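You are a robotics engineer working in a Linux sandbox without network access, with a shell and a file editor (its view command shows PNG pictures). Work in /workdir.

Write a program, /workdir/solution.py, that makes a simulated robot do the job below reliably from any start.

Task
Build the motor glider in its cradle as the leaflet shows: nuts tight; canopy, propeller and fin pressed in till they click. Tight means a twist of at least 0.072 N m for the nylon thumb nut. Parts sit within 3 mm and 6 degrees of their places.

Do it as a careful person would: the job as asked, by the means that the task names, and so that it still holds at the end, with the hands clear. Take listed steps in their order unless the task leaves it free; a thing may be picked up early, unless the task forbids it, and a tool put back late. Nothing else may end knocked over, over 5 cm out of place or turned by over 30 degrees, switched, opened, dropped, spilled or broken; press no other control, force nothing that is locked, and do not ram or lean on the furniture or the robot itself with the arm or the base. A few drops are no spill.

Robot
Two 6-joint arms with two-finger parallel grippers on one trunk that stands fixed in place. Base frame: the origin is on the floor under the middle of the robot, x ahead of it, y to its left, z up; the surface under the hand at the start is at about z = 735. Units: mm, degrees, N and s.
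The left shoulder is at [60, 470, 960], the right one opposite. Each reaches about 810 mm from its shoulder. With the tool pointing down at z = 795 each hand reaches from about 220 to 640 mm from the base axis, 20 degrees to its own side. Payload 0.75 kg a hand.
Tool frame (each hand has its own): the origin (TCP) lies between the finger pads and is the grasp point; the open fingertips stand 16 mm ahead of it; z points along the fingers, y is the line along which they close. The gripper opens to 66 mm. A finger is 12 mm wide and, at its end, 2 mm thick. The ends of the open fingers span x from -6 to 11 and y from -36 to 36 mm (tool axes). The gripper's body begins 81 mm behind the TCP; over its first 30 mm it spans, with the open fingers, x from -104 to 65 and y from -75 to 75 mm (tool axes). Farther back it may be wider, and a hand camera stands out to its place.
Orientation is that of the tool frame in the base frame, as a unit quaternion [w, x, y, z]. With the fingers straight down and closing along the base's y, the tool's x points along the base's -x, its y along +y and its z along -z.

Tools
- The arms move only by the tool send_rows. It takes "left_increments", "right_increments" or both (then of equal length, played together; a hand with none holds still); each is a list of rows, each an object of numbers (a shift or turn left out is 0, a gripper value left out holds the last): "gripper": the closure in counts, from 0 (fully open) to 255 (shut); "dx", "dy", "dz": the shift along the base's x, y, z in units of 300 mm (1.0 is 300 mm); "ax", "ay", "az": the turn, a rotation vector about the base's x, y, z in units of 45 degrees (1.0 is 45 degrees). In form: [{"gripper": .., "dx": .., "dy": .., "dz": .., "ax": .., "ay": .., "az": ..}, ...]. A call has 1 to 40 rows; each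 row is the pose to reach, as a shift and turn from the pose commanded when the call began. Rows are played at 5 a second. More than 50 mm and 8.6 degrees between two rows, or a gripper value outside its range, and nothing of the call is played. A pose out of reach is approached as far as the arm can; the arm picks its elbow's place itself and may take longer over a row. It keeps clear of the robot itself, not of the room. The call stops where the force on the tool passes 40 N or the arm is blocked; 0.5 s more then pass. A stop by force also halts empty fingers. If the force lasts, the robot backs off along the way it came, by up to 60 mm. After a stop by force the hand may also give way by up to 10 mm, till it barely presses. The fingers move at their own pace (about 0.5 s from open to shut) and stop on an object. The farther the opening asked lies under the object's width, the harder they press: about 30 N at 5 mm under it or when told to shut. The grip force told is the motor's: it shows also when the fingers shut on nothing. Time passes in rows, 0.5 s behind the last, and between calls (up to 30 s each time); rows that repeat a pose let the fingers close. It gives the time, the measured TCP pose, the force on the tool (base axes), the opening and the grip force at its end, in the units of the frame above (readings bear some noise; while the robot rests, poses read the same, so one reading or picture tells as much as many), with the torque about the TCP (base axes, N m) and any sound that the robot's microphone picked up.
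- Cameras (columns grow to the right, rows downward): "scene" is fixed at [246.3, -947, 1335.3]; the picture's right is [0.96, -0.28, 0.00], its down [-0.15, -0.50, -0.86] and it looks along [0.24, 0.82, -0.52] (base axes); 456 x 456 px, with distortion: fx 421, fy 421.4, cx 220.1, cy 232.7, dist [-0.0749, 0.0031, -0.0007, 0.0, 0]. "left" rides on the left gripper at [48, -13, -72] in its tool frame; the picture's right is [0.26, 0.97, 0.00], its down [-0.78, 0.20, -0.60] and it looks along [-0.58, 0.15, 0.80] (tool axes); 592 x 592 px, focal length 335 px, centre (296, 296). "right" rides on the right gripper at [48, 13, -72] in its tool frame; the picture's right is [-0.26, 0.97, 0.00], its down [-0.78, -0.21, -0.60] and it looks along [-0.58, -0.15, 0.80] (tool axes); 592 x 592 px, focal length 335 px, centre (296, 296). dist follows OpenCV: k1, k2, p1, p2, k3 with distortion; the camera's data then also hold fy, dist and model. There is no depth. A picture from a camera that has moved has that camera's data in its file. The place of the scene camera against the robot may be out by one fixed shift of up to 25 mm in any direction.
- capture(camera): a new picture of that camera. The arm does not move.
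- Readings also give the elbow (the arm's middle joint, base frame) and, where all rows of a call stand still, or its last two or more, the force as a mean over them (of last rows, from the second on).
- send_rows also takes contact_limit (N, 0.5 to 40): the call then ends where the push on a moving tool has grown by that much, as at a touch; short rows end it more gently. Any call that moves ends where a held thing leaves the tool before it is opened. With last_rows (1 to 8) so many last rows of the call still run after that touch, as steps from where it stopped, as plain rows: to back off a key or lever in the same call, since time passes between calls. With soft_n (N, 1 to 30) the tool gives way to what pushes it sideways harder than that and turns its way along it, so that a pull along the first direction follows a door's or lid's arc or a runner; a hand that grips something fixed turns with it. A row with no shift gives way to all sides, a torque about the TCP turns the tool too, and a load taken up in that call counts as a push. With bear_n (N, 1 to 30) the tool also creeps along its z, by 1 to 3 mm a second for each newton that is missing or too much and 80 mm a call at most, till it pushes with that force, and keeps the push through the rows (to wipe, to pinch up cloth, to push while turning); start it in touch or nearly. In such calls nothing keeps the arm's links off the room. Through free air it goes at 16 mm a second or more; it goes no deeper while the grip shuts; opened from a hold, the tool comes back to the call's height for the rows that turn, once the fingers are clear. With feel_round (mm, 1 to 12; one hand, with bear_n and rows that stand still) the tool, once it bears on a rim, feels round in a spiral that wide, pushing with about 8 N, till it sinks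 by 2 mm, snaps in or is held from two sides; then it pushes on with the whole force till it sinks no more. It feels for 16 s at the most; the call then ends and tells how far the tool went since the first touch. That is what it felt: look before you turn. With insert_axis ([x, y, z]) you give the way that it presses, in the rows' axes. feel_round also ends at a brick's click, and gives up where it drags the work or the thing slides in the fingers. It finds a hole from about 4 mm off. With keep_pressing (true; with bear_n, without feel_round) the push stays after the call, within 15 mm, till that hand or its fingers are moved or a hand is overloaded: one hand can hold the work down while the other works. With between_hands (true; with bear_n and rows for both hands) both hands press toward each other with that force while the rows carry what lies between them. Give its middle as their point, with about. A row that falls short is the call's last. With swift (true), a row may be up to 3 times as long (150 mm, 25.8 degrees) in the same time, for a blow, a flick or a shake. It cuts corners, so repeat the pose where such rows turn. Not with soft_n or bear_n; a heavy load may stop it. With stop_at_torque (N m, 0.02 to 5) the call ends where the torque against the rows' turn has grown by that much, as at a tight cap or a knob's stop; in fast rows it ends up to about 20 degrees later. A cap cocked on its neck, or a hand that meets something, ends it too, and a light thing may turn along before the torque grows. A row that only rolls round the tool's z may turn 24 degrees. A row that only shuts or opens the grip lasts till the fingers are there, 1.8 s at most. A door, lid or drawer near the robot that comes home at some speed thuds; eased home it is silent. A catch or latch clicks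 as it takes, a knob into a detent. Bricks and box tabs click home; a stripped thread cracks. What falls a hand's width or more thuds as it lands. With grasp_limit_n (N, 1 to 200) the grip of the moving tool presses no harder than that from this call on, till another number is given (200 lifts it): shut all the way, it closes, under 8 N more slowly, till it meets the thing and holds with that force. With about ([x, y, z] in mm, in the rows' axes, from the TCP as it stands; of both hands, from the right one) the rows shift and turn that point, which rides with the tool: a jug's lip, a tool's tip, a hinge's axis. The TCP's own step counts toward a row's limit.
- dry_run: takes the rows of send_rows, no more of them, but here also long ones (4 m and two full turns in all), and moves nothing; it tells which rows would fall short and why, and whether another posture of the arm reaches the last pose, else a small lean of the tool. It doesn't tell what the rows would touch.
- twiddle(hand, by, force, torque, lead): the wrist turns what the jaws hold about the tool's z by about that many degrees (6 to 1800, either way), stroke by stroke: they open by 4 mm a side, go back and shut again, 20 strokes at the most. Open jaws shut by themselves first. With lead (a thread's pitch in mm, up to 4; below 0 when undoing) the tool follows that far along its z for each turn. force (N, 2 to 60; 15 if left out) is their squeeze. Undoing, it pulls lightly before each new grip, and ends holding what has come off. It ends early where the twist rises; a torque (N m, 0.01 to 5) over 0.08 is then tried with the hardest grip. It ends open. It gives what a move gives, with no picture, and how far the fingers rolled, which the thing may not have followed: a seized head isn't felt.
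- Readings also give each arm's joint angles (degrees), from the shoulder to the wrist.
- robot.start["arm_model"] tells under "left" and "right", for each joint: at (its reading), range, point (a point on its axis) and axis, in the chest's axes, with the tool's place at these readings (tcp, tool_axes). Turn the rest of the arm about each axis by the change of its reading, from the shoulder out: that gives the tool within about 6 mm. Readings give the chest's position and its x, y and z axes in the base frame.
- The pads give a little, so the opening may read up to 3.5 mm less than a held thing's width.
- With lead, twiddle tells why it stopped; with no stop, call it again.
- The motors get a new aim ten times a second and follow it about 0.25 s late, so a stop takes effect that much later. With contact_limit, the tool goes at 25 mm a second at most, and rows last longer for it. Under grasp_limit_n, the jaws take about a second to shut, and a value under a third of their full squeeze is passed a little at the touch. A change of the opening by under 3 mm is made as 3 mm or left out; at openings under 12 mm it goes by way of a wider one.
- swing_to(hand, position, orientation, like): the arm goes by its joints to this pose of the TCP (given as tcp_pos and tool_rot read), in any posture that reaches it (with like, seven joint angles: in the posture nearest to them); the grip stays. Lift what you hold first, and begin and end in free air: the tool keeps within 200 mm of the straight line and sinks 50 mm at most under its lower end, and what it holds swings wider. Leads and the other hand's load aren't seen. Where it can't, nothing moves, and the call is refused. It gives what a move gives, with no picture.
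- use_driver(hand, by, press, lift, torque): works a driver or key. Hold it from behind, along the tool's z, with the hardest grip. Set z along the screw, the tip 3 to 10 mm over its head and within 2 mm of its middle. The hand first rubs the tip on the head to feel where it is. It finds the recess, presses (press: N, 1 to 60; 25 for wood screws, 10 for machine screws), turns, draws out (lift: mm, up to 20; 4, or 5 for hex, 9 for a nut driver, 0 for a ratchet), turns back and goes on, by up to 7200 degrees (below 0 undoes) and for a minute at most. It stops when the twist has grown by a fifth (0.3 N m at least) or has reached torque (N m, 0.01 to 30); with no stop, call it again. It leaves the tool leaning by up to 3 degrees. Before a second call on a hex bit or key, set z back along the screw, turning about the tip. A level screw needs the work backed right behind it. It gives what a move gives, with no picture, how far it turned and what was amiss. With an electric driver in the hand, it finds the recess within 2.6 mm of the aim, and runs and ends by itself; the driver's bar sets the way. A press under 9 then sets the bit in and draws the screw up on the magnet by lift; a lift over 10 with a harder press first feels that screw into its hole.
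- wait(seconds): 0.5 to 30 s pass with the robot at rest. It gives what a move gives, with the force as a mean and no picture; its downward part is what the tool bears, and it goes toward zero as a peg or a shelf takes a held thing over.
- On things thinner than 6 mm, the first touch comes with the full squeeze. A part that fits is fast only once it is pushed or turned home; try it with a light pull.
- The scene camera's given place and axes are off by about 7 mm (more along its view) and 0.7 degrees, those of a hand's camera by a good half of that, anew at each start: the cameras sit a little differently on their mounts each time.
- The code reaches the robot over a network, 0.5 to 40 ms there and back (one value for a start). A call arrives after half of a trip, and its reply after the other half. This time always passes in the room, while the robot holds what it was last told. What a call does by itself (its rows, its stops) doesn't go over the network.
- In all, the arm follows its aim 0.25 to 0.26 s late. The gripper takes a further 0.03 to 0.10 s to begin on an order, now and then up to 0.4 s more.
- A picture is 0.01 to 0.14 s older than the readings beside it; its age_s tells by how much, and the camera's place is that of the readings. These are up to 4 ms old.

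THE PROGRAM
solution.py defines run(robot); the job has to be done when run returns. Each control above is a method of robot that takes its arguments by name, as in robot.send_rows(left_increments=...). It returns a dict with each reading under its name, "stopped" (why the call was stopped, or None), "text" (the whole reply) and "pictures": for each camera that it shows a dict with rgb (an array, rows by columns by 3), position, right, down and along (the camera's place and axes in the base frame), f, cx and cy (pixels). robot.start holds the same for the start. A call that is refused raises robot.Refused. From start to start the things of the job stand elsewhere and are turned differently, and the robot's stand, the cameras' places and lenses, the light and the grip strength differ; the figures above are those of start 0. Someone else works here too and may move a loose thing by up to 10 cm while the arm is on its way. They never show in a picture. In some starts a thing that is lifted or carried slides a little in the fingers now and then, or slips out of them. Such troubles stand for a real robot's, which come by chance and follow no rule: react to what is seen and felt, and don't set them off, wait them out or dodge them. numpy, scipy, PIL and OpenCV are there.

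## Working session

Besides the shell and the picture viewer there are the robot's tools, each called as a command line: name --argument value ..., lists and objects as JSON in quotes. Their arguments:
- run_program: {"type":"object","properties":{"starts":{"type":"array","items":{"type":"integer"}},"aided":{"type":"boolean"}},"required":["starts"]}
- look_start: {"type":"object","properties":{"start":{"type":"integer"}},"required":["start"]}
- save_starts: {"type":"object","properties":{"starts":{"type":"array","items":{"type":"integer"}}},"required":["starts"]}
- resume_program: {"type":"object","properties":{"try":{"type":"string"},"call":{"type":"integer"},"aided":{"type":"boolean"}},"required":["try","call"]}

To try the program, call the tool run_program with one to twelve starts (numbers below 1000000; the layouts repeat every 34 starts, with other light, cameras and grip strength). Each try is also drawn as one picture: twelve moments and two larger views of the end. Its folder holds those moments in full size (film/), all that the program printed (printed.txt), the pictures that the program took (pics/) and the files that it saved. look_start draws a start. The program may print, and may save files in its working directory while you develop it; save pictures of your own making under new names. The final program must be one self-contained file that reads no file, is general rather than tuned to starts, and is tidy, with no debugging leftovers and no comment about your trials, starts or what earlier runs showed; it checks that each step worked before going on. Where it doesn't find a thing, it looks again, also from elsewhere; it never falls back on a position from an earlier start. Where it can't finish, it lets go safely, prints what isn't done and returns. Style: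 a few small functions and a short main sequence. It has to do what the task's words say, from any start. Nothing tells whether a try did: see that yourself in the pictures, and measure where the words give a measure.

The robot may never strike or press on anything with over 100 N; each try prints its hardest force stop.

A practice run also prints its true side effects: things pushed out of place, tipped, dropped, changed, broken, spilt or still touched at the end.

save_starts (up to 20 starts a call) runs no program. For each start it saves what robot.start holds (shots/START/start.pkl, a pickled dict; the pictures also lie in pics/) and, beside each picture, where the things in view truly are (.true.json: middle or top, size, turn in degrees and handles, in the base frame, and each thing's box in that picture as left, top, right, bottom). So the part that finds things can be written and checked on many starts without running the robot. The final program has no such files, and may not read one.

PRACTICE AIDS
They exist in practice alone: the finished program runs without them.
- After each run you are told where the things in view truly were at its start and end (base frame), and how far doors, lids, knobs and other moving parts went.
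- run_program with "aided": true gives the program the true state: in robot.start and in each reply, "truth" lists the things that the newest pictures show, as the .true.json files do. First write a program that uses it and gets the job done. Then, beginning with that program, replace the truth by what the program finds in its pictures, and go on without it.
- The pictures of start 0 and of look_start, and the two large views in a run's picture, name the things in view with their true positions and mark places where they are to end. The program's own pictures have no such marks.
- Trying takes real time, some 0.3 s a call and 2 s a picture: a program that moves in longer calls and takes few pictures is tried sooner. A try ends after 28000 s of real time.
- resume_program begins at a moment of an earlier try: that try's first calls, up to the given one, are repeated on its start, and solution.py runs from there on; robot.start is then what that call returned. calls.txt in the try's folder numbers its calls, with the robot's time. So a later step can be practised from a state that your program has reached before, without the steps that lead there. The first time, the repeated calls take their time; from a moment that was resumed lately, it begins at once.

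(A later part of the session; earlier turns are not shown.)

```bash
cd /workdir; cat src/g_find.py
```

```text
from f_plan import *  #DEV


# ---------------------------------------------------------------- finding and measuring

CELLS = corners(np.arange(-225, 351, 25), np.arange(-550, 551, 25), [3])
SPACE = corners(np.arange(-230, 291, 8), np.arange(-520, 521, 8), (-4, 4, 12, 24, 38, 54, 70, 80, 92, 104))
OPEN_HAND = fingers(66)
SQUARES = 49.5 * np.array([0 * X, X, -X, Y, -Y])
Hint = collections.namedtuple('Hint', 'score frame sure part spot')


def screens(bench, arm, but=None):
    """What may hide a part from an arm's camera."""
    held = [] if arm.load in (None, but) else [(arm.load.shape, arm.tool @ arm.hold)]
    return bench.things(but) + [arm.hand] + held


def looking_at(arm, target, distance, azimuth, elevation):
    """The tool's pose with its camera that far from a target, looking down on it."""
    turn = rot(azimuth * Z) @ rot((elevation + 127) * Y)
    return pose(target - distance * rot(azimuth * Z) @ rot(elevation * Y) @ X - turn @ arm.mount[:3, 3], turn)


def find_bearings(bench, arm, count):
    """Looks at the board from several sides until the arm knows where it stands, and on which of the grid's squares."""
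    side, landmarks, votes = np.array([1, 1 if arm.side == 'left' else -1, 1]), bench.landmarks(), []
    for target, azimuth, elevation, gap in 2 * [((-20, 120, 0), -45, 60, 66), ((0, 300, 0), 15, 70, 30), ((20, 330, 0), -10, 50, 66),
                                                ((-60, 40, 0), -60, 70, 66), ((-80, 250, 0), -25, 75, 66)]:
        bench.travel(arm, looking_at(arm, side * target, 300, side[1] * azimuth, elevation), gap if arm.mount_quality else 66)
        picture = arm.capture()
        arm.find_fingers(picture)
        view = arm.look(picture, landmarks)
        if arm.located:
            votes.append([view.fit(landmarks, pose(shift), spread(1, 1, 0.1, 0.1, 0.1, 0.1), [arm.hand], (4, 2))[2] for shift in SQUARES])
            note('squares', votes[-1])  #DEV
        if len(votes) >= count:
            best, second = np.argsort(np.sum(votes, 0))[:-3:-1]
            if best == 0 and np.sum(votes, 0)[best] > np.sum(votes, 0)[second] + 30:
                return
            if best != 0:
                arm.board_moved(SQUARES[best], 0.1)
                votes = []
    raise Trouble('the board is not found')


def wake(bench):
    """Calibrates both arms on the board, and notes where it stands."""
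    for arm in bench.arms:
        picture = bench.robot.start['pictures'][arm.side]
        arm.find_fingers(picture)
        arm.look(picture, bench.landmarks())
    for arm in bench.arms:
        find_bearings(bench, arm, 3)
    bench.board_home = bench.board_place()


def in_sight(bench, view, tool, points):
    """Which points a hand's camera would see past the fingers, the stands and the glider."""
    pixels, away = view.project(points), norm(points - view.camera[:3, 3], axis=1)
    seen = view.inside(pixels, 35) & (away < 420)
    for shape, frame in bench.things()[:2] + [(OPEN_HAND, tool)]:
        seen[seen] = view.depths(pixels[seen], shape, frame).min(0) > away[seen] - 12
    return seen


def outlooks(bench):
    """Poses from which a hand can look round, each with the cells that its camera has in plain sight."""
    result = []
    for arm, waist, far, lean, roll in itertools.product(bench.arms, range(-60, 61, 15), range(300, 651, 70), (-30, -10, 10), (-60, 0, 60)):
        tool = arm.ends(arm.errors)[0] @ pose(turn=waist * Z) @ pose((far, 0, -20), (180 - lean) * Y) @ pose(turn=roll * Z)
        if -170 < tool[0, 3] < 230 and abs(tool[1, 3]) < 470 and strain(arm.joints_at(tool)) < 2:
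            result.append((arm, tool, in_sight(bench, View.planned(tool @ arm.mount), tool, CELLS)))
    return result


def overhang(points):
    """How far points lie beyond the board's edge."""
    return (np.abs(points[..., :2]) - BOARD_HALF).max(-1)


def propped(part, frame):
    """A part that lies level across the board's edge, tipped over it until it meets the table."""
    middle, points = apply(frame, part.shape.middle), apply(frame, part.shape.points)
    axis = np.argmax(np.abs(middle[:2]) - BOARD_HALF)
    out = np.sign(middle[axis]) * np.eye(3)[axis]
    beyond = (points[points[:, 2] < 3] @ out).max() - BOARD_HALF[axis]
    return moved(frame, np.r_[0, 0, 0, np.degrees(np.arcsin(BOARD_THICKNESS / max(beyond, 19))) * np.cross(Z, out)], BOARD_HALF[axis] * out)


def ways_to_lie(bench, part, view, pixel):
    """Groups of frames in which a part could rest behind a pixel: on the board, the table, their edge or something else."""
    away = min(view.depths(pixel[None], *thing).min() for thing in bench.things(part)[1:])
    tops = [(view.camera[:3, 3] + away * view.rays(pixel[None])[0])[2]] if away < np.inf else []
    for level, rest in itertools.product([0, -BOARD_THICKNESS / 2, -BOARD_THICKNESS] + tops, part.rests):
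        middle = view.on_level(pixel, level + apply(rest, part.shape.middle)[2])[0]
        frames = [pose((*middle[:2], level), turn * Z) @ rest for turn in range(0, 360, 15)]
        inmost = [overhang(apply(frame, part.shape.points)).min() for frame in frames]
        if level == -BOARD_THICKNESS:
            yield [frame for frame, reach in zip(frames, inmost) if reach > -6]
        elif level == -BOARD_THICKNESS / 2:
            frames = [propped(part, pose(-level * Z) @ frame) for frame, reach in zip(frames, inmost) if reach < 0 and overhang(middle) > -4]
            yield [frame for frame in frames if apply(frame, part.shape.points)[:, 2].min() < 1 - BOARD_THICKNESS]
        elif overhang(middle) < 5:
            yield frames


def play(part, frame):
    """How far a resting part may be from where it is thought to be."""
    flat = min(angle(frame[2, :3], rest[2, :3]) for rest in part.rests) < 2 and apply(frame, part.shape.points)[:, 2].min() < 1.5
    return spread(4, 4, 0.2, 0.3, 0.3, 8) if flat and frame is not part.home else spread(4, 4, 1, 3, 3, 8)


def likelihood(part, frame):
    """A bonus for standing upright, or for having toppled away from the board."""
    middle = apply(frame, part.shape.middle)
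    outward = unit(np.sign(middle[:2]) * np.maximum(np.abs(middle[:2]) - BOARD_HALF + 30, 0))
    steady = frame[2, 2] > 0.999 and overhang(middle) < -8
    return 0.04 * frame[2, 2] + 0.03 * frame[:2, 2] @ outward + (0.05 if part.upset else 0.15) * steady


def sightings(bench, arm, view, part):
    """The patches of a view that have a part's colour and about its size, each with where it lies."""
    tones, body, others = view.tones(), part.shape.solids[0], screens(bench, arm, part)
    hidden, sides, pulled = view.cover(others), np.ptp(body.points, axis=0), bench.board_home[0] - bench.board_distance()
    built_in = [(other.shape, bench.fuselage @ other.seat) for other in bench.parts if other.done]
    blocked = view.cover([thing for thing in others + built_in if thing[0].solids[0].tint not in (None, PALE)]) if part.vivid else hidden
    for hull in view.patches(tones @ np.array(body.tint, 'f4'), blocked, 17 if part.name == 'servo' else 3):
        patch = Patch(hull, hidden)
        spot, colour = view.on_level(patch.centre, 8)[0], np.median(tones[tuple((np.argwhere(patch.mask) + patch.corner[::-1]).T)], 0)
        area = patch.mask.sum() * (apply(inv(view.camera), spot)[2] / view.focal) ** 2 / sides.prod()
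        on_table = overhang(spot) < 12 or (-185 < spot[0] - pulled < 310 and abs(spot[1]) < 600)
        if on_table and 0.25 / sides.max() < area < 3 * norm(1 / sides) and has_hue(colour, part.colour):
            yield patch, spot


def recognise(bench, arm, view, part, patch, earlier=()):
    """How well a patch is explained by a part, in this view and earlier ones; the best frame for it; and whether that is certain."""
    body, others, found = part.shape.solids[0], screens(bench, arm, part), [(0, None, False)]

    def aligned(frame):
        for _ in range(2):
            overlap, _, off = patch.match(view.project(apply(frame, body.points)))
            frame = pose(np.subtract(*view.on_level(patch.centre - [off, 0 * off], apply(frame, body.middle)[2]))) @ frame
        return overlap + likelihood(part, frame), frame

    tries = [entry for frames in ways_to_lie(bench, part, view, patch.centre)
             for entry in sorted(map(aligned, frames), key=lambda entry: -entry[0])[:4 // len(part.twins) or 1]]
    for _, guess in [entry for entry in sorted(tries, key=lambda entry: -entry[0])[:20] if entry[0] > 0.6]:
        middle = apply(guess, part.shape.middle)
        frame, _, agree, expected = view.fit(part.shape, guess, play(part, guess), others, (6, 3, 2), middle)
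        overlap, shown, _ = patch.match(view.project(apply(frame, body.points)))
        if overlap > 0.6 and agree > max(9, 0.4 * expected) and room(bench.obstacles(part), apply(frame, part.cloud)) > -4:
            checks = [other.fit(part.shape, frame, spread(0.4, 0.4, 0.1, 0.1, 0.1, 0.5), bench.things(part) + [other.hand], (3, 2), middle)[2:]
                      for other in earlier if other.inside(other.project(middle), 0) and angle(middle - other.camera[:3, 3], middle - view.camera[:3, 3]) > 10]
            agreed, checked = np.sum([(0, 0)] + checks, 0)
            share, near = (agree + agreed) / (expected + checked + 5), norm(middle - view.camera[:3, 3]) < 150 + 2 * body.radius
            sure = shown > 0.75 and overlap > 0.65 and (agree > 0.7 * expected and near or share > 0.65 and agreed > 15)
            note('try', part.name, middle, frame[2, :3], overlap, shown, agree, expected, agreed, checked)  #DEV
            found.append((0.5 * overlap + share + likelihood(part, frame), frame, sure))
    return max(found, key=lambda entry: entry[0])


def evidence(bench, view, colour):
    """A map of a view: 1 where it shows a colour that no known thing accounts for, 0 where such a thing is in the way, else -1."""
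    things = bench.things()
    if (colour, len(things)) not in view.evidence:
        known = [(part.coats, bench.fuselage @ part.seat if part.done else part.frame) for part in bench.parts if part.frame is not None]
        points = [apply(frame, coat[colour][:, :3]) for coat, frame in known + [(FUSELAGE_COATS, bench.fuselage)] if colour in coat]
        own = view.splat(np.vstack(points + [np.zeros((0, 3))])) | view.cover([view.hand, things[0]])
        values = np.where(has_hue(view.tones(), colour) & ~own, 1, np.where(own | view.cover(things), 0, -1))
        view.evidence[colour, len(things)] = np.pad(values[6:-6, 6:-6], 6).astype('i1')
    return view.evidence[colour, len(things)].astype('f4')


def ground_level(points):
    return np.where(overhang(points) > 0, -BOARD_THICKNESS, 0)


def colour_search(bench, part, views, places):
    """Tosses a part about at some places, and improves the best throws by chance until it covers its colours in the views."""
    random, centred, half = np.random.default_rng(len(views)), pose(-part.shape.middle), part.shape.high - part.shape.middle
    outline, levers = apply(centred, part.shape.points[::1 + len(part.shape.points) // 30]), np.sqrt(half @ half - half ** 2)
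    layers = [(view, evidence(bench, view, colour), apply(centred, points[:60, :3]), points[:60, 3:])
              for view in views for colour, points in part.coats.items()]

    def rate(frames, images):
        ends = apply_all(frames, outline)
        total = -np.maximum(ground_level(ends) - ends[..., 2], 0).max(1) / 40
        for (view, _, points, normals), image in zip(layers, images):
            sights = np.einsum('ij,ijk->ik', unit(frames[:, :3, 3] - view.camera[:3, 3]), frames[:, :3, :3])
            total += (view.lookup(image, apply_all(frames, points)) * np.abs(sights @ normals.T)).mean(1) * 2 / len(layers)
        return total

    count = 4000
    frames = poses(np.zeros(3), random.normal(0, 15, (count, 3))) @ poses(np.zeros(3), random.uniform(0, 360, (count, 1)) * Z)
    frames[:, :3, :3] = frames[:, :3, :3] @ random.choice(part.rests + 2 * part.rests[:1], count)[:, :3, :3]
    frames[:, :3, 3] = random.choice(places, count) - np.einsum('ijk,ik->ij', frames[:, :3, :3], random.choice(layers[0][2], count))
    for scale, kept in ((5, 60), (3, 30), (2, 12), (1, 6)):
        scale *= 0.6 + norm(half) / 80
        images = [cv2.GaussianBlur(layer[1], (0, 0), scale) for layer in layers]
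        frames = frames[np.argsort(-rate(frames, images))[:kept]]
        for _ in range(10):
            steps = random.normal(0, 2 * scale, (16 * kept, 6)) * random.uniform(0, 1, (16 * kept, 6)) ** 2
            steps[::16] = 0
            tries = np.repeat(frames, 16, 0) @ poses(steps[:, :3], np.degrees(steps[:, 3:] / levers))
            frames = tries[16 * np.arange(kept) + rate(tries, images).reshape(kept, 16).argmax(1)]
    return zip(rate(frames, images), frames @ centred)


def hunt(bench, part, views):
    """Looks for a part that may lie any way, also leaning on something, in several views at once."""
    colour, lost_at = next(iter(part.coats)), np.zeros(3) if part.lost_at is None else part.lost_at
    seen = np.array([view.lookup(cv2.blur(evidence(bench, view, colour), (5, 5)), SPACE) for view in views])
    best = np.argsort(norm(SPACE - lost_at, axis=1) / 400 - seen.sum(0) / np.sqrt(np.abs(seen).sum(0) + 1))[:int(len(part.cloud) ** 0.5)]
    views = [views[index] for index in np.argsort(-np.maximum(seen[:, best], 0).sum(1))[:5]]
    found = []
    for match, frame in colour_search(bench, part, views, SPACE[best]):
        middle, doubt, counts = apply(frame, part.shape.middle), spread(3, 3, 3, 5, 5, 5), {}
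        for view, reaches in [(view, reaches) for reaches in ((8, 4, 2), (3, 2)) for view in views]:
            fit = view.fit(part.shape, frame, doubt + spread(*6 * [0.4]), bench.things(part) + [view.hand], reaches, middle)
            counts[view] = fit[2:]
            if fit[2] > 0.4 * fit[3]:
                frame, doubt = fit[:2]
        eyes = [view.camera[:3, 3] - middle for view, (agree, expected) in counts.items() if agree > max(15, 0.55 * expected)]
        share = quality((0, 0, *np.sum(list(counts.values()), 0)))
        sure = share > 0.6 and max((angle(a, b) for a, b in itertools.combinations(eyes, 2)), default=0) > 15
        fair = room(bench.obstacles(part), apply(frame, part.cloud)) > -4
        note('hunt', part.name, match, share, len(eyes), fair, apply(frame, part.shape.middle), frame[2, :3])  #DEV
        found.append(Hint((0.5 * match + share) * fair, frame, sure and fair, part, middle))
    return max(found, key=lambda hint: hint.score)


def seen_in_seat(bench, arm, view, part):
    """Whether a lost part is in its seat after all; from straight above an empty pocket would look the same."""
    seat = bench.fuselage @ part.seat
    if not (angle(view.camera[:3, 3] - seat[:3, 3], Z) > 25 and measure(bench, arm, view, part, seat, 0.7) and entered(bench, part)):
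        part.frame = None
    return part.frame is not None


def spot_parts(bench, arm, view, earlier, hints):
    """Looks in a view for the parts whose places are not known, the bigger ones first, and adds what it sees to the hints.

    Once a part is certain to be at a spot, the best reading of that spot tells how it lies.
    """
    passed = set()
    for part in sorted(bench.parts, key=lambda part: -np.prod(part.shape.high - part.shape.low)):
        if part.frame is not None or part.name in passed or (part.home is not None and measure(bench, arm, view, part, part.home, 0.8)):
            continue
        if part.lost_at is not None and seen_in_seat(bench, arm, view, part):
            continue
        found = [Hint(*recognise(bench, arm, view, part, patch, earlier), part, spot) for patch, spot in sightings(bench, arm, view, part)]
        hints += found
        [note('hint', part.name, hint.score, apply(hint.frame, part.shape.middle), hint.frame[2, :3], hint.sure) for hint in found if hint.score]  #DEV
        if sure := max((hint for hint in found if hint.sure), key=lambda hint: hint.score, default=None):
            same = [hint for hint in hints if hint.score and hint.part.name == part.name and norm(apply(hint.frame - sure.frame, part.shape.middle)) < 12]
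            part.frame = max(same, key=lambda hint: hint.score + 0.05 * (hint is sure)).frame
            note('spotted', part.name, sure.score, apply(part.frame, part.shape.middle), part.frame[2, :3])  #DEV
        else:
            passed.add(part.name)


def vantage(bench, part, spot, earlier):
    """An arm and a pose for a close look at a spot, from another side than the earlier views."""
    radius, choices = part.shape.solids[0].radius, []
    around = np.r_[ring(min(radius, 50) + 6, *spot, 8), 4 * [spot]]
    for arm, azimuth, elevation, more in itertools.product(bench.arms, range(-120, 121, 30), (45, 58, 72, 86, 100), (0, 50, 110)):
        tool = looking_at(arm, spot, 135 + 2 * min(radius, 80) + more, azimuth, elevation)
        fresh = min([25] + [angle(spot - view.camera[:3, 3], spot - apply(tool, arm.mount[:3, 3])) for view in earlier])
        choices.append((strain(arm.joints_at(tool)) + more / 25 + abs(elevation - 58) / 20 - fresh / 8, arm, tool))
    rated = []
    for cost, arm, tool in sorted(choices, key=lambda choice: choice[0])[:40]:
        if cost < np.inf and room(bench.obstacles(), apply(tool, hand_cloud(66)[0])) > 20 and apply(tool, PINCH)[2] > 50:
            view = View.planned(tool @ arm.mount)
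            rated.append((cost + 0.7 * np.sum(~in_sight(bench, view, tool, around)), arm, tool))
    return min(rated, key=lambda choice: choice[0])[1:] if rated else None


def search(bench, wanted):
    """Looks round until these parts are found, first near where they were last, and takes a close look at whatever may be one."""
    hope, wanted = np.where(overhang(CELLS) < 40, 1.0, 0.2), [part for part in wanted if part.frame is None]
    if not wanted:
        return
    for part in wanted:
        if part.lost_at is not None:
            hope += 20 * (norm((CELLS - part.lost_at)[:, :2], axis=1) < 120)
    choices, views, hints, tried, surveys = outlooks(bench), [], [], [], 0
    while any(part.frame is None for part in wanted):
        if len(views) == 36:
            raise Trouble(f"not found: {', '.join(part.name for part in wanted if part.frame is None)}")
        missing, lying = [part.name for part in wanted if part.frame is None], bench.things()[2:]
        rated = [(score - 0.6 * sum(name == part.name and norm(spot - old) < 30 for name, old in tried), part, spot)
                 for score, _, _, part, spot in hints if part.name in missing and (not lying or room(lying, spot[None]) > 3)]
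        score, part, spot = max(rated, key=lambda hint: hint[0], default=(-1, None, None))
        if score > max(1.55 - 0.3 * surveys, 0.72):
            tried.append((part.name, spot))
            place = vantage(bench, part, spot, views)
        else:
            hinted = sum(norm(CELLS - spot, axis=1) < 30 for _, _, spot in rated) > 0
            arm, tool, seen = choices.pop(np.argmax([hope * (1 + 5 * hinted) @ seen for _, _, seen in choices]))
            place, hope, surveys = (arm, tool), hope * np.where(seen, 0.1, 1), surveys + 1
        if place:
            bench.travel(*place, 66)
            views.append(place[0].look())
            spot_parts(bench, place[0], views[-1], views[:-1], hints)


def measure(bench, arm, view, part, guess, share=0.52):
    """Refines where a resting part is from a guess; tells whether that share of its outline is seen there."""
    middle, others = apply(guess, part.shape.middle), screens(bench, arm, part)
    fits = [view.fit(part.shape, guess, play(part, guess), others, (12, 6, 3, 2), middle)]
    if quality(fits[0]) < 0.75:
        round_on_top = len(part.twins) > 2 and abs(guess[2, 2]) > 0.9
        turns = [turn * (guess[:3, 1] if guess is part.home else Z) for turn in ([0] if round_on_top else range(-16, 17, 4))]
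        start = view.seek(part.shape, [moved(guess, np.r_[0, 0, 0, turn], middle) for turn in turns], corners(*2 * [np.arange(-12, 13, 1.5)], [0]))
        fits.append(view.fit(part.shape, start, play(part, guess), others, (6, 3, 2), middle))
    frame, _, agree, expected = max(fits, key=quality)
    note('measure', part.name, [fit[2:] for fit in fits], between(guess, frame, middle))  #DEV
    if agree > max(15, share * expected):
        part.frame = frame
        return True
    return False


def squashed(arm):
    """The shape of the held part; foam is narrower in the grip."""
    if not arm.load.foam:
        return arm.load.shape
    return arm.load.shape.at(np.diag([*(1 + (min((arm.gap + 1) / arm.width, 1) - 1) * arm.hold[1, :3].round() ** 2), 1]))


def measure_load(bench, arm, view, doubt, turns=((0, 0, 0),)):
    """Refines how a part sits in the fingers, in which it may have made one of some turns; searches farther where it has slipped."""
    tool, part, shape = arm.tool, arm.load, squashed(arm)
    pinch, others = apply(tool, PINCH), screens(bench, arm, part)
    guesses = [tool @ moved(arm.hold, np.r_[0, 0, 0, turn], PINCH) for turn in turns]
    fits = [max((view.fit(shape, guess, turned(doubt, tool), others, (10, 5, 3, 2), pinch) for guess in guesses), key=quality)]
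    arm.hold = inv(tool) @ (guesses[0] if len(turns) == 1 else fits[0][0])
    if quality(fits[0]) < 0.75:
        frames = [tool @ moved(arm.hold, np.r_[0, 0, 0, turn * Y], PINCH) for turn in range(-24, 25, 4)]
        start = view.seek(shape, frames, corners(np.arange(-9, 10, 1.5), [0], np.arange(-6, 10, 1.5)) @ tool[:3, :3].T)
        fits.append(view.fit(shape, start, turned(spread(2, 1, 2, 2, 4, 2), tool), others, (8, 5, 3, 2), pinch))
    frame, _, agree, expected = fits[-1] if quality(fits[-1]) > max(0.69, quality(fits[0]) + 0.15) and fits[-1][2] > fits[0][2] + 22 else fits[0]
    note('load', part.name, [fit[2:] for fit in fits], between(arm.hold, inv(tool) @ frame, PINCH))  #DEV
    if agree > max(12, 0.45 * expected):
        arm.hold = inv(tool) @ frame


def measure_glider(bench, arm, view, point, slid, sunk):
    """Refines where the glider lies; it has a little play in its cradle, slides along it and gives under a push."""
    others, shifts = [thing for thing in screens(bench, arm) if thing[0] is not bench.glider], np.arange(-12, 12.1, 0.5)
    guess, doubt = moved(FUSELAGE_HOME, bench.fuselage[1, 3] * Y), spread(0.7, 0.6, sunk, sunk / 4, 0.7, 0.2)

    def oddness(shift):
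        return np.minimum((shift / slid) ** 2, 10)

    shift = shifts[np.argmax(view.slide(bench.glider, guess, others, shifts) - oddness(shifts))]
    fits = [view.fit(bench.glider, moved(guess, along * Y), doubt, others, (10, 5, 3, 2), point) for along in {0, shift * (abs(shift) > 1)}]
    if max(map(quality, fits)) < 0.65:
        frames = [moved(FUSELAGE_HOME, (0, 0, 0, 0, 0, turn)) for turn in (0, -1.5, 1.5)]
        start = view.seek(bench.glider, frames, corners(np.arange(-3, 3.1), np.arange(-4, 20), np.arange(-2, 2.1)))
        far = view.fit(bench.glider, start, doubt + spread(1, 3, 1, 0.3, 1, 0.5), others, (6, 3, 2), point)
        fits += [far] if quality(far) > max(map(quality, fits)) + 0.15 else []
    frame, _, agree, expected = max(fits, key=lambda fit: fit[2] - oddness(fit[0][1, 3] - guess[1, 3]))
    note('glider', [fit[2:] for fit in fits], between(FUSELAGE_HOME, frame, point))  #DEV
    if agree > max(20, 0.5 * expected):
        bench.fuselage = frame


def measure_seated(bench, arm, part):
    """Measures a part that has been let go at its seat; tells whether it is seen there."""
    view, middle = arm.look(), apply(part.frame, part.shape.middle)
    measure_glider(bench, arm, view, middle, 1.5, 0.3)
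    seat, others = bench.fuselage @ part.seat, screens(bench, arm, part)
    guesses = [part.frame] + [pose(height * part.way) @ seat for height in (0, part.depth / 2, part.depth)]
    snug = view.fit(part.shape, seat, spread(0.5, 0.5, 0.4, 1, 1, 1), others, (10, 5, 3, 2), middle)
    loose = max((view.fit(part.shape, guess, spread(2, 2, 2, 5, 5, 5), others, (12, 6, 3, 2), middle) for guess in guesses), key=quality)
    frame, _, agree, expected = loose if quality(loose) > quality(snug) + 0.08 else snug
    note('seated', part.name, snug[2:], loose[2:], between(seat, frame, middle))  #DEV
    if agree > max(12, 0.55 * expected):
        part.frame = frame
        return True
    return False


def inspect(bench, part, arm=None):
    """Finds out how a part lies at its seat, from where the arm is or else from other sides."""
    spot, views = apply(part.frame, part.shape.middle), []
    if arm and measure_seated(bench, arm, part):
        return
    for attempt in range(2):
        if place := vantage(bench, part, spot, views):
            bench.travel(*place, 66)
            if measure_seated(bench, place[0], part):
                return
            views.append(View.planned(place[1] @ place[0].mount))
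    part.lose(spot)
    raise Trouble(f'the {part.name} is not seen in its seat')


def misfit(bench, part):
    """How far a part is out of its seat, beside it and turned from it."""
    if part.frame is None:
        return np.full(3, np.inf)
    seat = bench.fuselage @ part.seat
    miss = min((between(seat, part.frame @ twin, apply(seat, part.shape.middle)) for twin in part.twins), key=lambda miss: norm(miss[3:]))
    out = miss[:3] @ part.way
    return np.array([out, norm(miss[:3] - out * part.way), norm(miss[3:5] if len(part.twins) > 2 else miss[3:])])


def entered(bench, part):
    """Whether a part is at least part way in its seat."""
    return np.all(misfit(bench, part) < ((part.thread + part.depth - 3, 5.5, 30) if part.thread else (max(part.depth - 3, 2), 2.5, 8)))


def is_flush(bench, part):
    return bool(np.all(misfit(bench, part) < ((1.5, 5.5, 30) if part.thread else (1.5, 2.2, 5))))


def is_home(bench, part):
    return part.clicked if part.clicks else is_flush(bench, part)
```

```bash
cd /workdir; cat src/h_job.py
```

```text
from g_find import *  #DEV


# ---------------------------------------------------------------- taking and putting down

def rehearse(arm, goal, straight, way=Z):
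    """Practises an approach short of its end, until the hand arrives on the mark."""
    for attempt in range(4):
        arm.close_in(goal, straight, way)
        miss = arm.miss(goal, apply(goal, PINCH))
        note('rehearsed', miss)  #DEV
        if norm(miss[:3]) < 2.5:
            break


def arrive(arm, goal, straight, way=Z):
    """Comes to a pose, again if the hand ends off the mark."""
    for attempt in range(6):
        arm.close_in(goal, straight, way)
        miss = arm.miss(goal, apply(goal, PINCH))
        note('arrived', miss, arm.force)  #DEV
        if norm(miss[:3]) < 1.6 + 0.4 * attempt:
            return
        if miss[:3] @ way > 3 and arm.force @ way > 7:
            break
    raise Trouble('the hand does not get there')


def approach(bench, arm, part, grip, hold, gap):
    """Brings the open hand over a part and makes sure that the grip still suits how it lies; gives the height to come down from."""
    tool = part.frame @ hold
    pinch, points = apply(tool, PINCH), apply(part.frame, part.cloud)
    rise = points[norm((points - pinch)[:, :2], axis=1) < 45, 2].max() - pinch[2] + 6
    rise = max(rise, bench.headroom(apply(tool, hand_cloud(gap)[0]), part))
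    bench.travel(arm, pose((rise + 10) * Z) @ tool @ pose(-25 * Z), gap)
    view = arm.look()
    if not measure(bench, arm, view, part, part.frame) and len(view.samples(part.shape, part.frame, screens(bench, arm, part))[0]) > 20:
        part.lose(pinch)
        raise Trouble(f'the {part.name} is not where it was')
    if norm(between(tool, part.frame @ hold, pinch)) > 6 and not bench.opening(part, part.frame, hold, part.widths[grip], 1.5):
        raise Trouble(f'the {part.name} needs another grip')
    return rise


def take(bench, arm, part, grip, hold, rise):
    """Grips a part with the tool at a pose in the part's frame; it ends in the grip of that number."""
    width = part.widths[grip]
    rehearse(arm, pose((rise + 2) * Z) @ part.frame @ hold, min(rise, 18))
    measure(bench, arm, arm.look(), part, part.frame)
    arrive(arm, part.frame @ hold, rise)
    arm.grip(0, part.squeeze)
    arm.step([np.zeros(6)] * 2)
    arm.load, arm.hold, arm.width = part, inv(arm.tool) @ part.frame, width
    note('gripped', arm.gap, arm.squeeze, width, between(hold, inv(arm.hold))[:3], arm.force)  #DEV
    if not arm.holds():
        raise Trouble(f'the {part.name} was missed')
    arm.hold[1, 3] -= apply(arm.hold @ hold, PINCH)[1]
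    skew = rotvec(inv(part.grips[grip]) @ hold)
    measure_load(bench, arm, arm.look(), spread(2, 1, 1, 2, 1, 3), np.linspace(skew, 0 * skew, 1 + round(norm(skew) / 6)))


def lift(bench, arm):
    """Raises the part just gripped clear of the things round it."""
    part, shift, start = arm.load, bench.way_out(arm), arm.tool
    part.source, part.frame = part.frame if apply(start, PINCH)[2] < 45 else part.source, None
    height = max(part.depth + 15, bench.headroom(apply(start, arm.cloud(arm.gap)) + shift))
    note('lift', shift, height)  #DEV
    for step in ([5 * Z, 5 * Z + shift] if shift.any() else []) + [height * Z + shift]:
        arm.glide(pose(step) @ start)


def release(bench, arm):
    """Opens the fingers, slowly where foam has to spring back, and draws them clear."""
    part = arm.load
    part.frame, arm.load = arm.tool @ arm.hold, None
    gap = bench.opening(part, part.frame, inv(arm.hold), arm.width) or arm.width + 7
    if part.foam and arm.gap < arm.width - 4:
        arm.step([np.zeros(6)] * 12, np.linspace(arm.gap, arm.width + 3.5, 12))
    arm.grip(gap)
    arm.glide(pose(35 * Z) @ arm.tool)


def look_at_load(bench, arm, doubt):
    view = arm.look()
    if not arm.holds():
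        raise Trouble(f'the {arm.load.name} has slipped out')
    measure_load(bench, arm, view, doubt)
    return view


def put_down(bench, arm, frame):
    """Sets the held part down on the board."""
    bench.travel(arm, pose(40 * Z) @ frame @ inv(arm.hold))
    look_at_load(bench, arm, spread(0.7, 0.3, 0.7, 0.3, 1, 0.3))
    goal = frame @ inv(arm.hold)
    rehearse(arm, pose(12 * Z) @ goal, 12)
    arm.close_in(pose(-Z) @ goal, 12)
    arm.push(goal, -Z, frame[:3, 3], 2)
    arm.relax()
    part = arm.load
    release(bench, arm)
    part.frame = moved(frame, (part.frame - frame)[:3, 3] * (1, 1, 0))


# ---------------------------------------------------------------- seating

def seat_at(bench, part, height):
    return bench.fuselage @ pose(part.way * (part.thread + height)) @ part.seat


def holding(bench, arm, height):
    """The tool's pose with the held part that far out of its seat."""
    return seat_at(bench, arm.load, height) @ inv(arm.hold)


def offset(bench, arm):
    """How far the held part is out of its seat, and how far beside it."""
    shift = between(seat_at(bench, arm.load, 0), arm.tool @ arm.hold)[:3]
    return shift @ arm.load.way, shift - shift @ arm.load.way * arm.load.way


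def check_load(bench, arm, slid, sunk):
    """Measures the held part and the glider from where the hand is."""
    view = look_at_load(bench, arm, spread(0.7, 0.3, 0.7, 0.5, 2, 0.3))
    measure_glider(bench, arm, view, seat_at(bench, arm.load, arm.load.depth)[:3, 3], slid, sunk)
    note('offset', *offset(bench, arm), rotvec(arm.tool @ arm.hold @ inv(seat_at(bench, arm.load, 0))))  #DEV


def peephole(bench, arm):
    """A pose near the seat in which the held part hides little of it."""
    part, mouth, choices = arm.load, seat_at(bench, arm.load, arm.load.depth)[:3, 3], []
    for shift in ((0, 0, 25), (-30, 0, 25), (30, 0, 25), (0, -45, 30), (0, 45, 30), (0, 70, 25), (-65, 0, 25), (65, 0, 25)):
        tool = pose(shift) @ holding(bench, arm, part.depth + 5)
        view = View.planned(tool @ arm.mount)
        points, tangents, _ = view.samples(bench.glider, bench.fuselage, [(part.shape, tool @ arm.hold), (fingers(arm.gap), tool)])
        weights = 1 / (1 + (norm(apply(bench.fuselage, points) - mouth, axis=1) / 60) ** 2)
        free = room(bench.obstacles(), apply(tool @ arm.hold, part.cloud)) > 10
        choices.append((min(*(weights @ tangents[:, :2] ** 2), 12) - norm(shift) / 15 + 100 * free - min(strain(arm.joints_at(tool)), 50), tool))
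    return max(choices, key=lambda choice: choice[0])[1]


def hover(bench, arm):
    """Measures the seat, and brings the held part in front of it."""
    part = arm.load
    bench.travel(arm, peephole(bench, arm))
    check_load(bench, arm, 3, 0.3)
    tool = holding(bench, arm, part.depth * part.drops)
    if room(bench.obstacles(), apply(tool, hand_cloud(arm.gap)[0])) < -2 or strain(arm.joints_at(tool), 6) == np.inf:
        raise Trouble(f'the {part.name} sits badly in the fingers')
    rehearse(arm, holding(bench, arm, part.depth + 7), 12, part.way)
    check_load(bench, arm, 0.3, 0.3)


def tipped(bench, arm):
    """By how many degrees the held part is turned from its seat."""
    return norm(rotvec(inv(seat_at(bench, arm.load, 0)) @ arm.tool @ arm.hold)[:2 if arm.load.thread else 3])


def follows(bench, arm, height):
    """Pushes the held part lightly to a height over its seat; tells whether it goes there without tipping in the fingers."""
    arm.push(holding(bench, arm, height), -arm.load.way, seat_at(bench, arm.load, height)[:3, 3], 2)
    check_load(bench, arm, 1, 2)
    return offset(bench, arm)[0] < height + 4.5 and tipped(bench, arm) < 9


def enter(bench, arm, dither):
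    """Offers the held part to its seat and that much to either side; tells whether it went in instead of meeting the rim."""
    part, allowance = arm.load, np.zeros(3)
    past = min(7, 0.65 * part.depth)
    height = part.depth - past
    for side in (0, 1, -1):
        arm.close_in(pose(allowance + side * dither) @ holding(bench, arm, height), past + 11, part.way)
        out, aside = offset(bench, arm)
        note('peck', out - height, aside, arm.force)  #DEV
        aside -= side * dither
        allowance = aside * (1 - 1.2 / max(norm(aside), 2)) + (out - height) * part.way
        if out < height + 3 or side < 0:
            check_load(bench, arm, 1, 2)
            out, aside = offset(bench, arm)
            if tipped(bench, arm) > 7:
                break
            if out < height + past / 2 and norm(aside) < (2.5 if height < 10 else 1.7):
                return height < 10 or follows(bench, arm, height - 5)
    return False


def poise(bench, arm):
    """Brings the held part exactly over its seat, to drop in when it is let go; tells whether it is there."""
    part, allowance = arm.load, np.zeros(3)
    for attempt in range(14):
        arm.close_in(pose(allowance) @ holding(bench, arm, part.depth + 0.5), 8)
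        out, aside = offset(bench, arm)
        note('poise', out, aside, arm.force)  #DEV
        allowance = 0.4 * aside
        if norm(aside) < 0.5 + attempt / 25 and out < part.depth + 2:
            return True
    return False


def press(bench, arm):
    """Pushes the held part home, lightly or harder and harder until it clicks; tells whether it got there."""
    part, allowance = arm.load, np.zeros(3)
    for force in np.arange(3, 11 if part.name == 'canopy' else 21, 2.5) if part.clicks else [2]:
        arm.push(pose(allowance) @ holding(bench, arm, 0), -force * part.way, seat_at(bench, part, 0)[:3, 3], 2)
        out, aside = offset(bench, arm)
        allowance -= 0.7 * aside
        note('push', force, out, aside, arm.force)  #DEV
        if part.clicked or norm(aside) > 5:
            break
    arm.relax()
    return part.clicked or (part.way @ Z and out < 2.5)


def fingertip(point, lean, azimuth=0):
    """The pose of the shut fingers at a point, leaning away from the robot."""
    turn = rot(azimuth * Z) @ rot((180 - lean) * Y)
    return pose(point - turn @ PINCH, turn)


def touch(bench, arm, tool):
    """Brings the shut fingers down to a pose."""
    bench.travel(arm, pose(40 * Z) @ tool, 0)
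    arm.look()
    rehearse(arm, pose(15 * Z) @ tool, 10)
    arm.close_in(tool, 15)


def handiest(bench, point, rather_left=0):
    """The arm that comes down on a point most upright, the left one being allowed that much more lean, and its pose there."""
    choices = []
    for arm, lean, skew in itertools.product(bench.arms, range(0, 36, 2), (0, -25, 25)):
        tool = fingertip(point, lean, arm.joints_at(fingertip(point, 0))[0] + skew)
        cost = lean + abs(skew) / 5 + 2 * strain(arm.joints_at(pose(20 * Z) @ tool))
        choices.append((cost - rather_left * (arm.side == 'left'), arm, tool))
    return min(choices, key=lambda choice: choice[0])[1:]


def tamp(bench, part):
    """Presses on top of a part that lies in its seat, until it clicks if it is one that does; gives the arm."""
    crown = apply(seat_at(bench, part, 0), part.crown)
    arm, tool = handiest(bench, crown)
    touch(bench, arm, pose(Z) @ tool)
    for force in np.arange(4, 17, 2.5) if part.clicks else [4]:
        arm.push(tool, -force * Z, crown, 2)
        part.clicked |= arm.clicked
        note('tamp', force, arm.miss(tool, crown)[:3], arm.force)  #DEV
        if arm.clicked or norm(arm.miss(tool, crown)[:2]) > 6:
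            break
    withdraw(arm)
    arm.grip(66)
    return arm


def withdraw(arm):
    arm.relax()
    arm.glide(pose(40 * Z) @ arm.tool)


# ---------------------------------------------------------------- the board

HANDY, NEAREST, LONGEST_PULL = 430, 385, 150
MIDDLE_POST = [((-13, 0, 38), 20, 40)]
END_HOLDERS = [((-10, 379, 3), 20, 10), ((-13, 145, 38), 20, 40)], [((-25, -285, 3), 32, 10), ((96, -385, 3), 30, 20)]


def take_hold(bench, arm, handles):
    """Grips the first free one of some fixtures of the board, each a point with a width and a lean; tells whether it has."""
    for point, width, lean in handles:
        tool, (cloud, slack) = fingertip(np.array(point), lean), hand_cloud(width + 20)
        way = -tool[:3, 2]
        if room(bench.obstacles()[1:], apply(tool, cloud), slack) > 1:
            bench.travel(arm, pose(50 * way + 15 * Z) @ tool, width + 20)
            arm.look()
            rehearse(arm, pose(25 * way) @ tool, 12, way)
            arrive(arm, tool, 25, way)
            arm.grip(0)
            note('handle', arm.side, arm.gap, arm.miss(tool, point))  #DEV
            if abs(arm.gap - width) < 4:
                return True
            arm.glide(pose(45 * way) @ arm.tool, width + 20)
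    return False


def haul(bench, arms, stroke, force):
    """Slides the board with the hands that hold it, each giving that force along x, and finds it again."""
    starts, rows = [arm.tool for arm in arms], {}
    shares = (1 - np.cos(np.pi * np.clip(np.arange(-4, 36) / 28, 0, 1))) / 2
    efforts = np.interp(np.arange(40), (-1, 4, 32, 37), (0, force, force, 0))
    for arm, start in zip(arms, starts):
        path = [pose(share * stroke) @ start for share in shares]
        aims = [arm.pushing(tool, effort * X, apply(tool, PINCH)) for tool, effort in zip(path, efforts)]
        rows[arm.side + '_increments'] = as_rows([between(tool_for(arm.joints), tool_for(aim)) for aim in aims])
    reply = bench.robot.send_rows(**rows)
    for arm in arms:
        arm.read(reply)
    shift = np.mean([(arm.tool - start)[:3, 3] for arm, start in zip(arms, starts)], 0) * (1, 1, 0)
    note('stroke', [between(start, arm.tool) for arm, start in zip(arms, starts)], arms[0].force)  #DEV
    for arm in bench.arms:
        arm.board_moved(shift)
    for arm in arms:
        arm.grip(arm.gap + 20)
        arm.glide(pose(-45 * arm.tool[:3, 2] + 10 * Z) @ arm.tool)
    for part in bench.parts:
        if part.frame is not None and apply(part.frame, part.cloud)[:, 2].min() < -3:
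            part.lose(part.frame[:3, 3] - shift)
    bench.park(*arms[1:])
    for arm in bench.arms:
        find_bearings(bench, arm, 1)
    note('board', [arm.board[:3, 3] for arm in bench.arms], [heading(arm.board) for arm in bench.arms])  #DEV


def draw_board(bench, distance):
    """Draws the board nearer by the cradle's middle post; tells whether it has come."""
    arm, before = max(bench.arms, key=lambda arm: arm.joints_at(fingertip(MIDDLE_POST[0][0], 40))[2]), bench.board_distance()
    for attempt in range(3):
        if bench.board_distance() > distance + 16 + 18 * (distance == HANDY) and take_hold(bench, arm, MIDDLE_POST):
            haul(bench, [arm], (distance - bench.board_distance()) * (X - 0.1 * np.sign(arm.shoulder[1]) * Y), -11)
    return bench.board_distance() < before - 8


def return_board(bench):
    """Pushes the board back to where it stood, by the holders near its ends."""
    for attempt in range(3):
        stroke = (bench.board_home - bench.board_place()) * (1, 1, 0)
        if norm(stroke) < 20:
            return
        bench.park(*bench.arms)
        arms = [arm for arm, handles in zip(bench.arms, END_HOLDERS) if take_hold(bench, arm, handles)]
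        if arms:
            haul(bench, arms, stroke, 12 * unit(stroke)[0] / len(arms))
    raise Trouble('the board is not back in its place')


def hold_board(bench, arm):
    """Presses the board down with the shut fingers, so that it stays put under a push from the side."""
    cloud, slack = hand_cloud(0)
    tools = [fingertip(point, lean) for point in corners(np.arange(-30, 91, 15), np.arange(-390, -239, 15), [0]) for lean in (0, 10, 20)]
    for tool in sorted(tools, key=lambda tool: strain(arm.joints_at(tool)) + 5 * tool[2, 2]):
        if room(bench.things(), apply(tool, cloud), slack) > 15:
            touch(bench, arm, tool)
            arm.push(tool, -25 * Z, apply(tool, PINCH))
            return


# ---------------------------------------------------------------- the nuts

def about_tool(arm, turns):
    """Rows that roll the tool about its own z."""
    return np.outer(turns, np.r_[0, 0, 0, tool_for(arm.joints)[:3, 2]])


def roll(arm, turns, gaps):
    """Opens the fingers and rolls the wrist through some angles, with a gap for each; gives the reason of a stop."""
    return arm.rows(about_tool(arm, np.r_[np.linspace(arm.joints[5], turns[0], 4), turns] - arm.joints[5]), 4 * [22] + gaps)


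def straddle(bench, nut):
    """Brings the open fingertips down round a nut on its stud; gives the arm.

    Strokes draw the glider away from the arm's shoulder, and from the left that is against the stop behind its tail.
    """
    arm, tool = handiest(bench, seat_at(bench, nut, 3)[:3, 3], 40)
    bench.travel(arm, pose(30 * Z) @ tool, 24)
    inspect(bench, nut, arm)
    if not entered(bench, nut):
        raise Trouble('the nut is not on its stud')
    tool = pose((nut.frame[:3, 3] - apply(tool, PINCH - 0.4 * X)) * (1, 1, 0)) @ tool
    bench.travel(arm, pose(30 * Z) @ tool, 24)
    rehearse(arm, pose(14 * Z) @ tool, 12)
    arrive(arm, tool, 14)
    note('straddle', arm.side, angle(arm.tool[:3, 2], -Z), misfit(bench, nut), bench.fuselage[:3, 3])  #DEV
    return arm


def twist(arm, middle, **options):
    """Gives the nut one firm stroke; tells whether it has held out against the torque at which that was to stop."""
    roll(arm, 2 * [middle - 20], 2 * [10])
    stopped = arm.rows(about_tool(arm, np.arange(5, 41, 5)), 10, **options)
    note('twist', options, 'torque' in stopped, arm.joints[5] - middle, -arm.moment @ tool_for(arm.joints)[:3, 2], arm.gap, arm.squeeze)  #DEV
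    return 'torque' in stopped and 12.5 < arm.gap < 19


def run_down(arm, middle, height):
    """Spins a nut down from a height with light strokes, half a millimetre a batch; tells whether it has come to a stop."""
    stroke = np.linspace(-34, 34, 4)
    for batch in range(int(2 * max(height, 0)) + 6):
        if batch > 2 * height - 1 and twist(arm, middle, stop_at_torque=0.09):
            return True
        stopped = roll(arm, middle + np.tile(np.r_[-stroke, stroke], 5)[4:], (5 * (4 * [22] + 4 * [13]))[4:])
        note('strokes', arm.gap, arm.squeeze, apply(arm.tool, PINCH), arm.force)  #DEV
        if stopped or not 13.5 < arm.gap < 23:
            break
    return False


def clamp(arm, middle):
    """Twists a nut until it has twice held out against twice the torque asked for; tells whether it has.

    A stop turns the wrist back a little, so the last stroke runs to its end.
    """
    stops = 0
    for _ in range(8):
        stops += twist(arm, middle, stop_at_torque=0.14)
        if stops == 2 or not 12.5 < arm.gap < 19:
            break
    twist(arm, middle)
    return stops == 2


def tighten(bench, nut):
    """Runs a nut down until it stops, clamps it with a fresh grip and makes sure that it lies on the wing."""
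    clamps = 0
    for attempt in range(10):
        arm, tight = straddle(bench, nut), False
        middle = arm.joints[5]
        if clamps:
            tight, clamps = clamp(arm, middle), clamps - 1
        elif run_down(arm, middle, misfit(bench, nut)[0]):
            clamps = 2
        arm.grip(24)
        roll(arm, [middle], [24])
        arm.glide(pose(35 * Z) @ arm.tool)
        if tight:
            inspect(bench, nut, arm)
            if is_home(bench, nut):
                return
    raise Trouble('the nut does not get tight')
```

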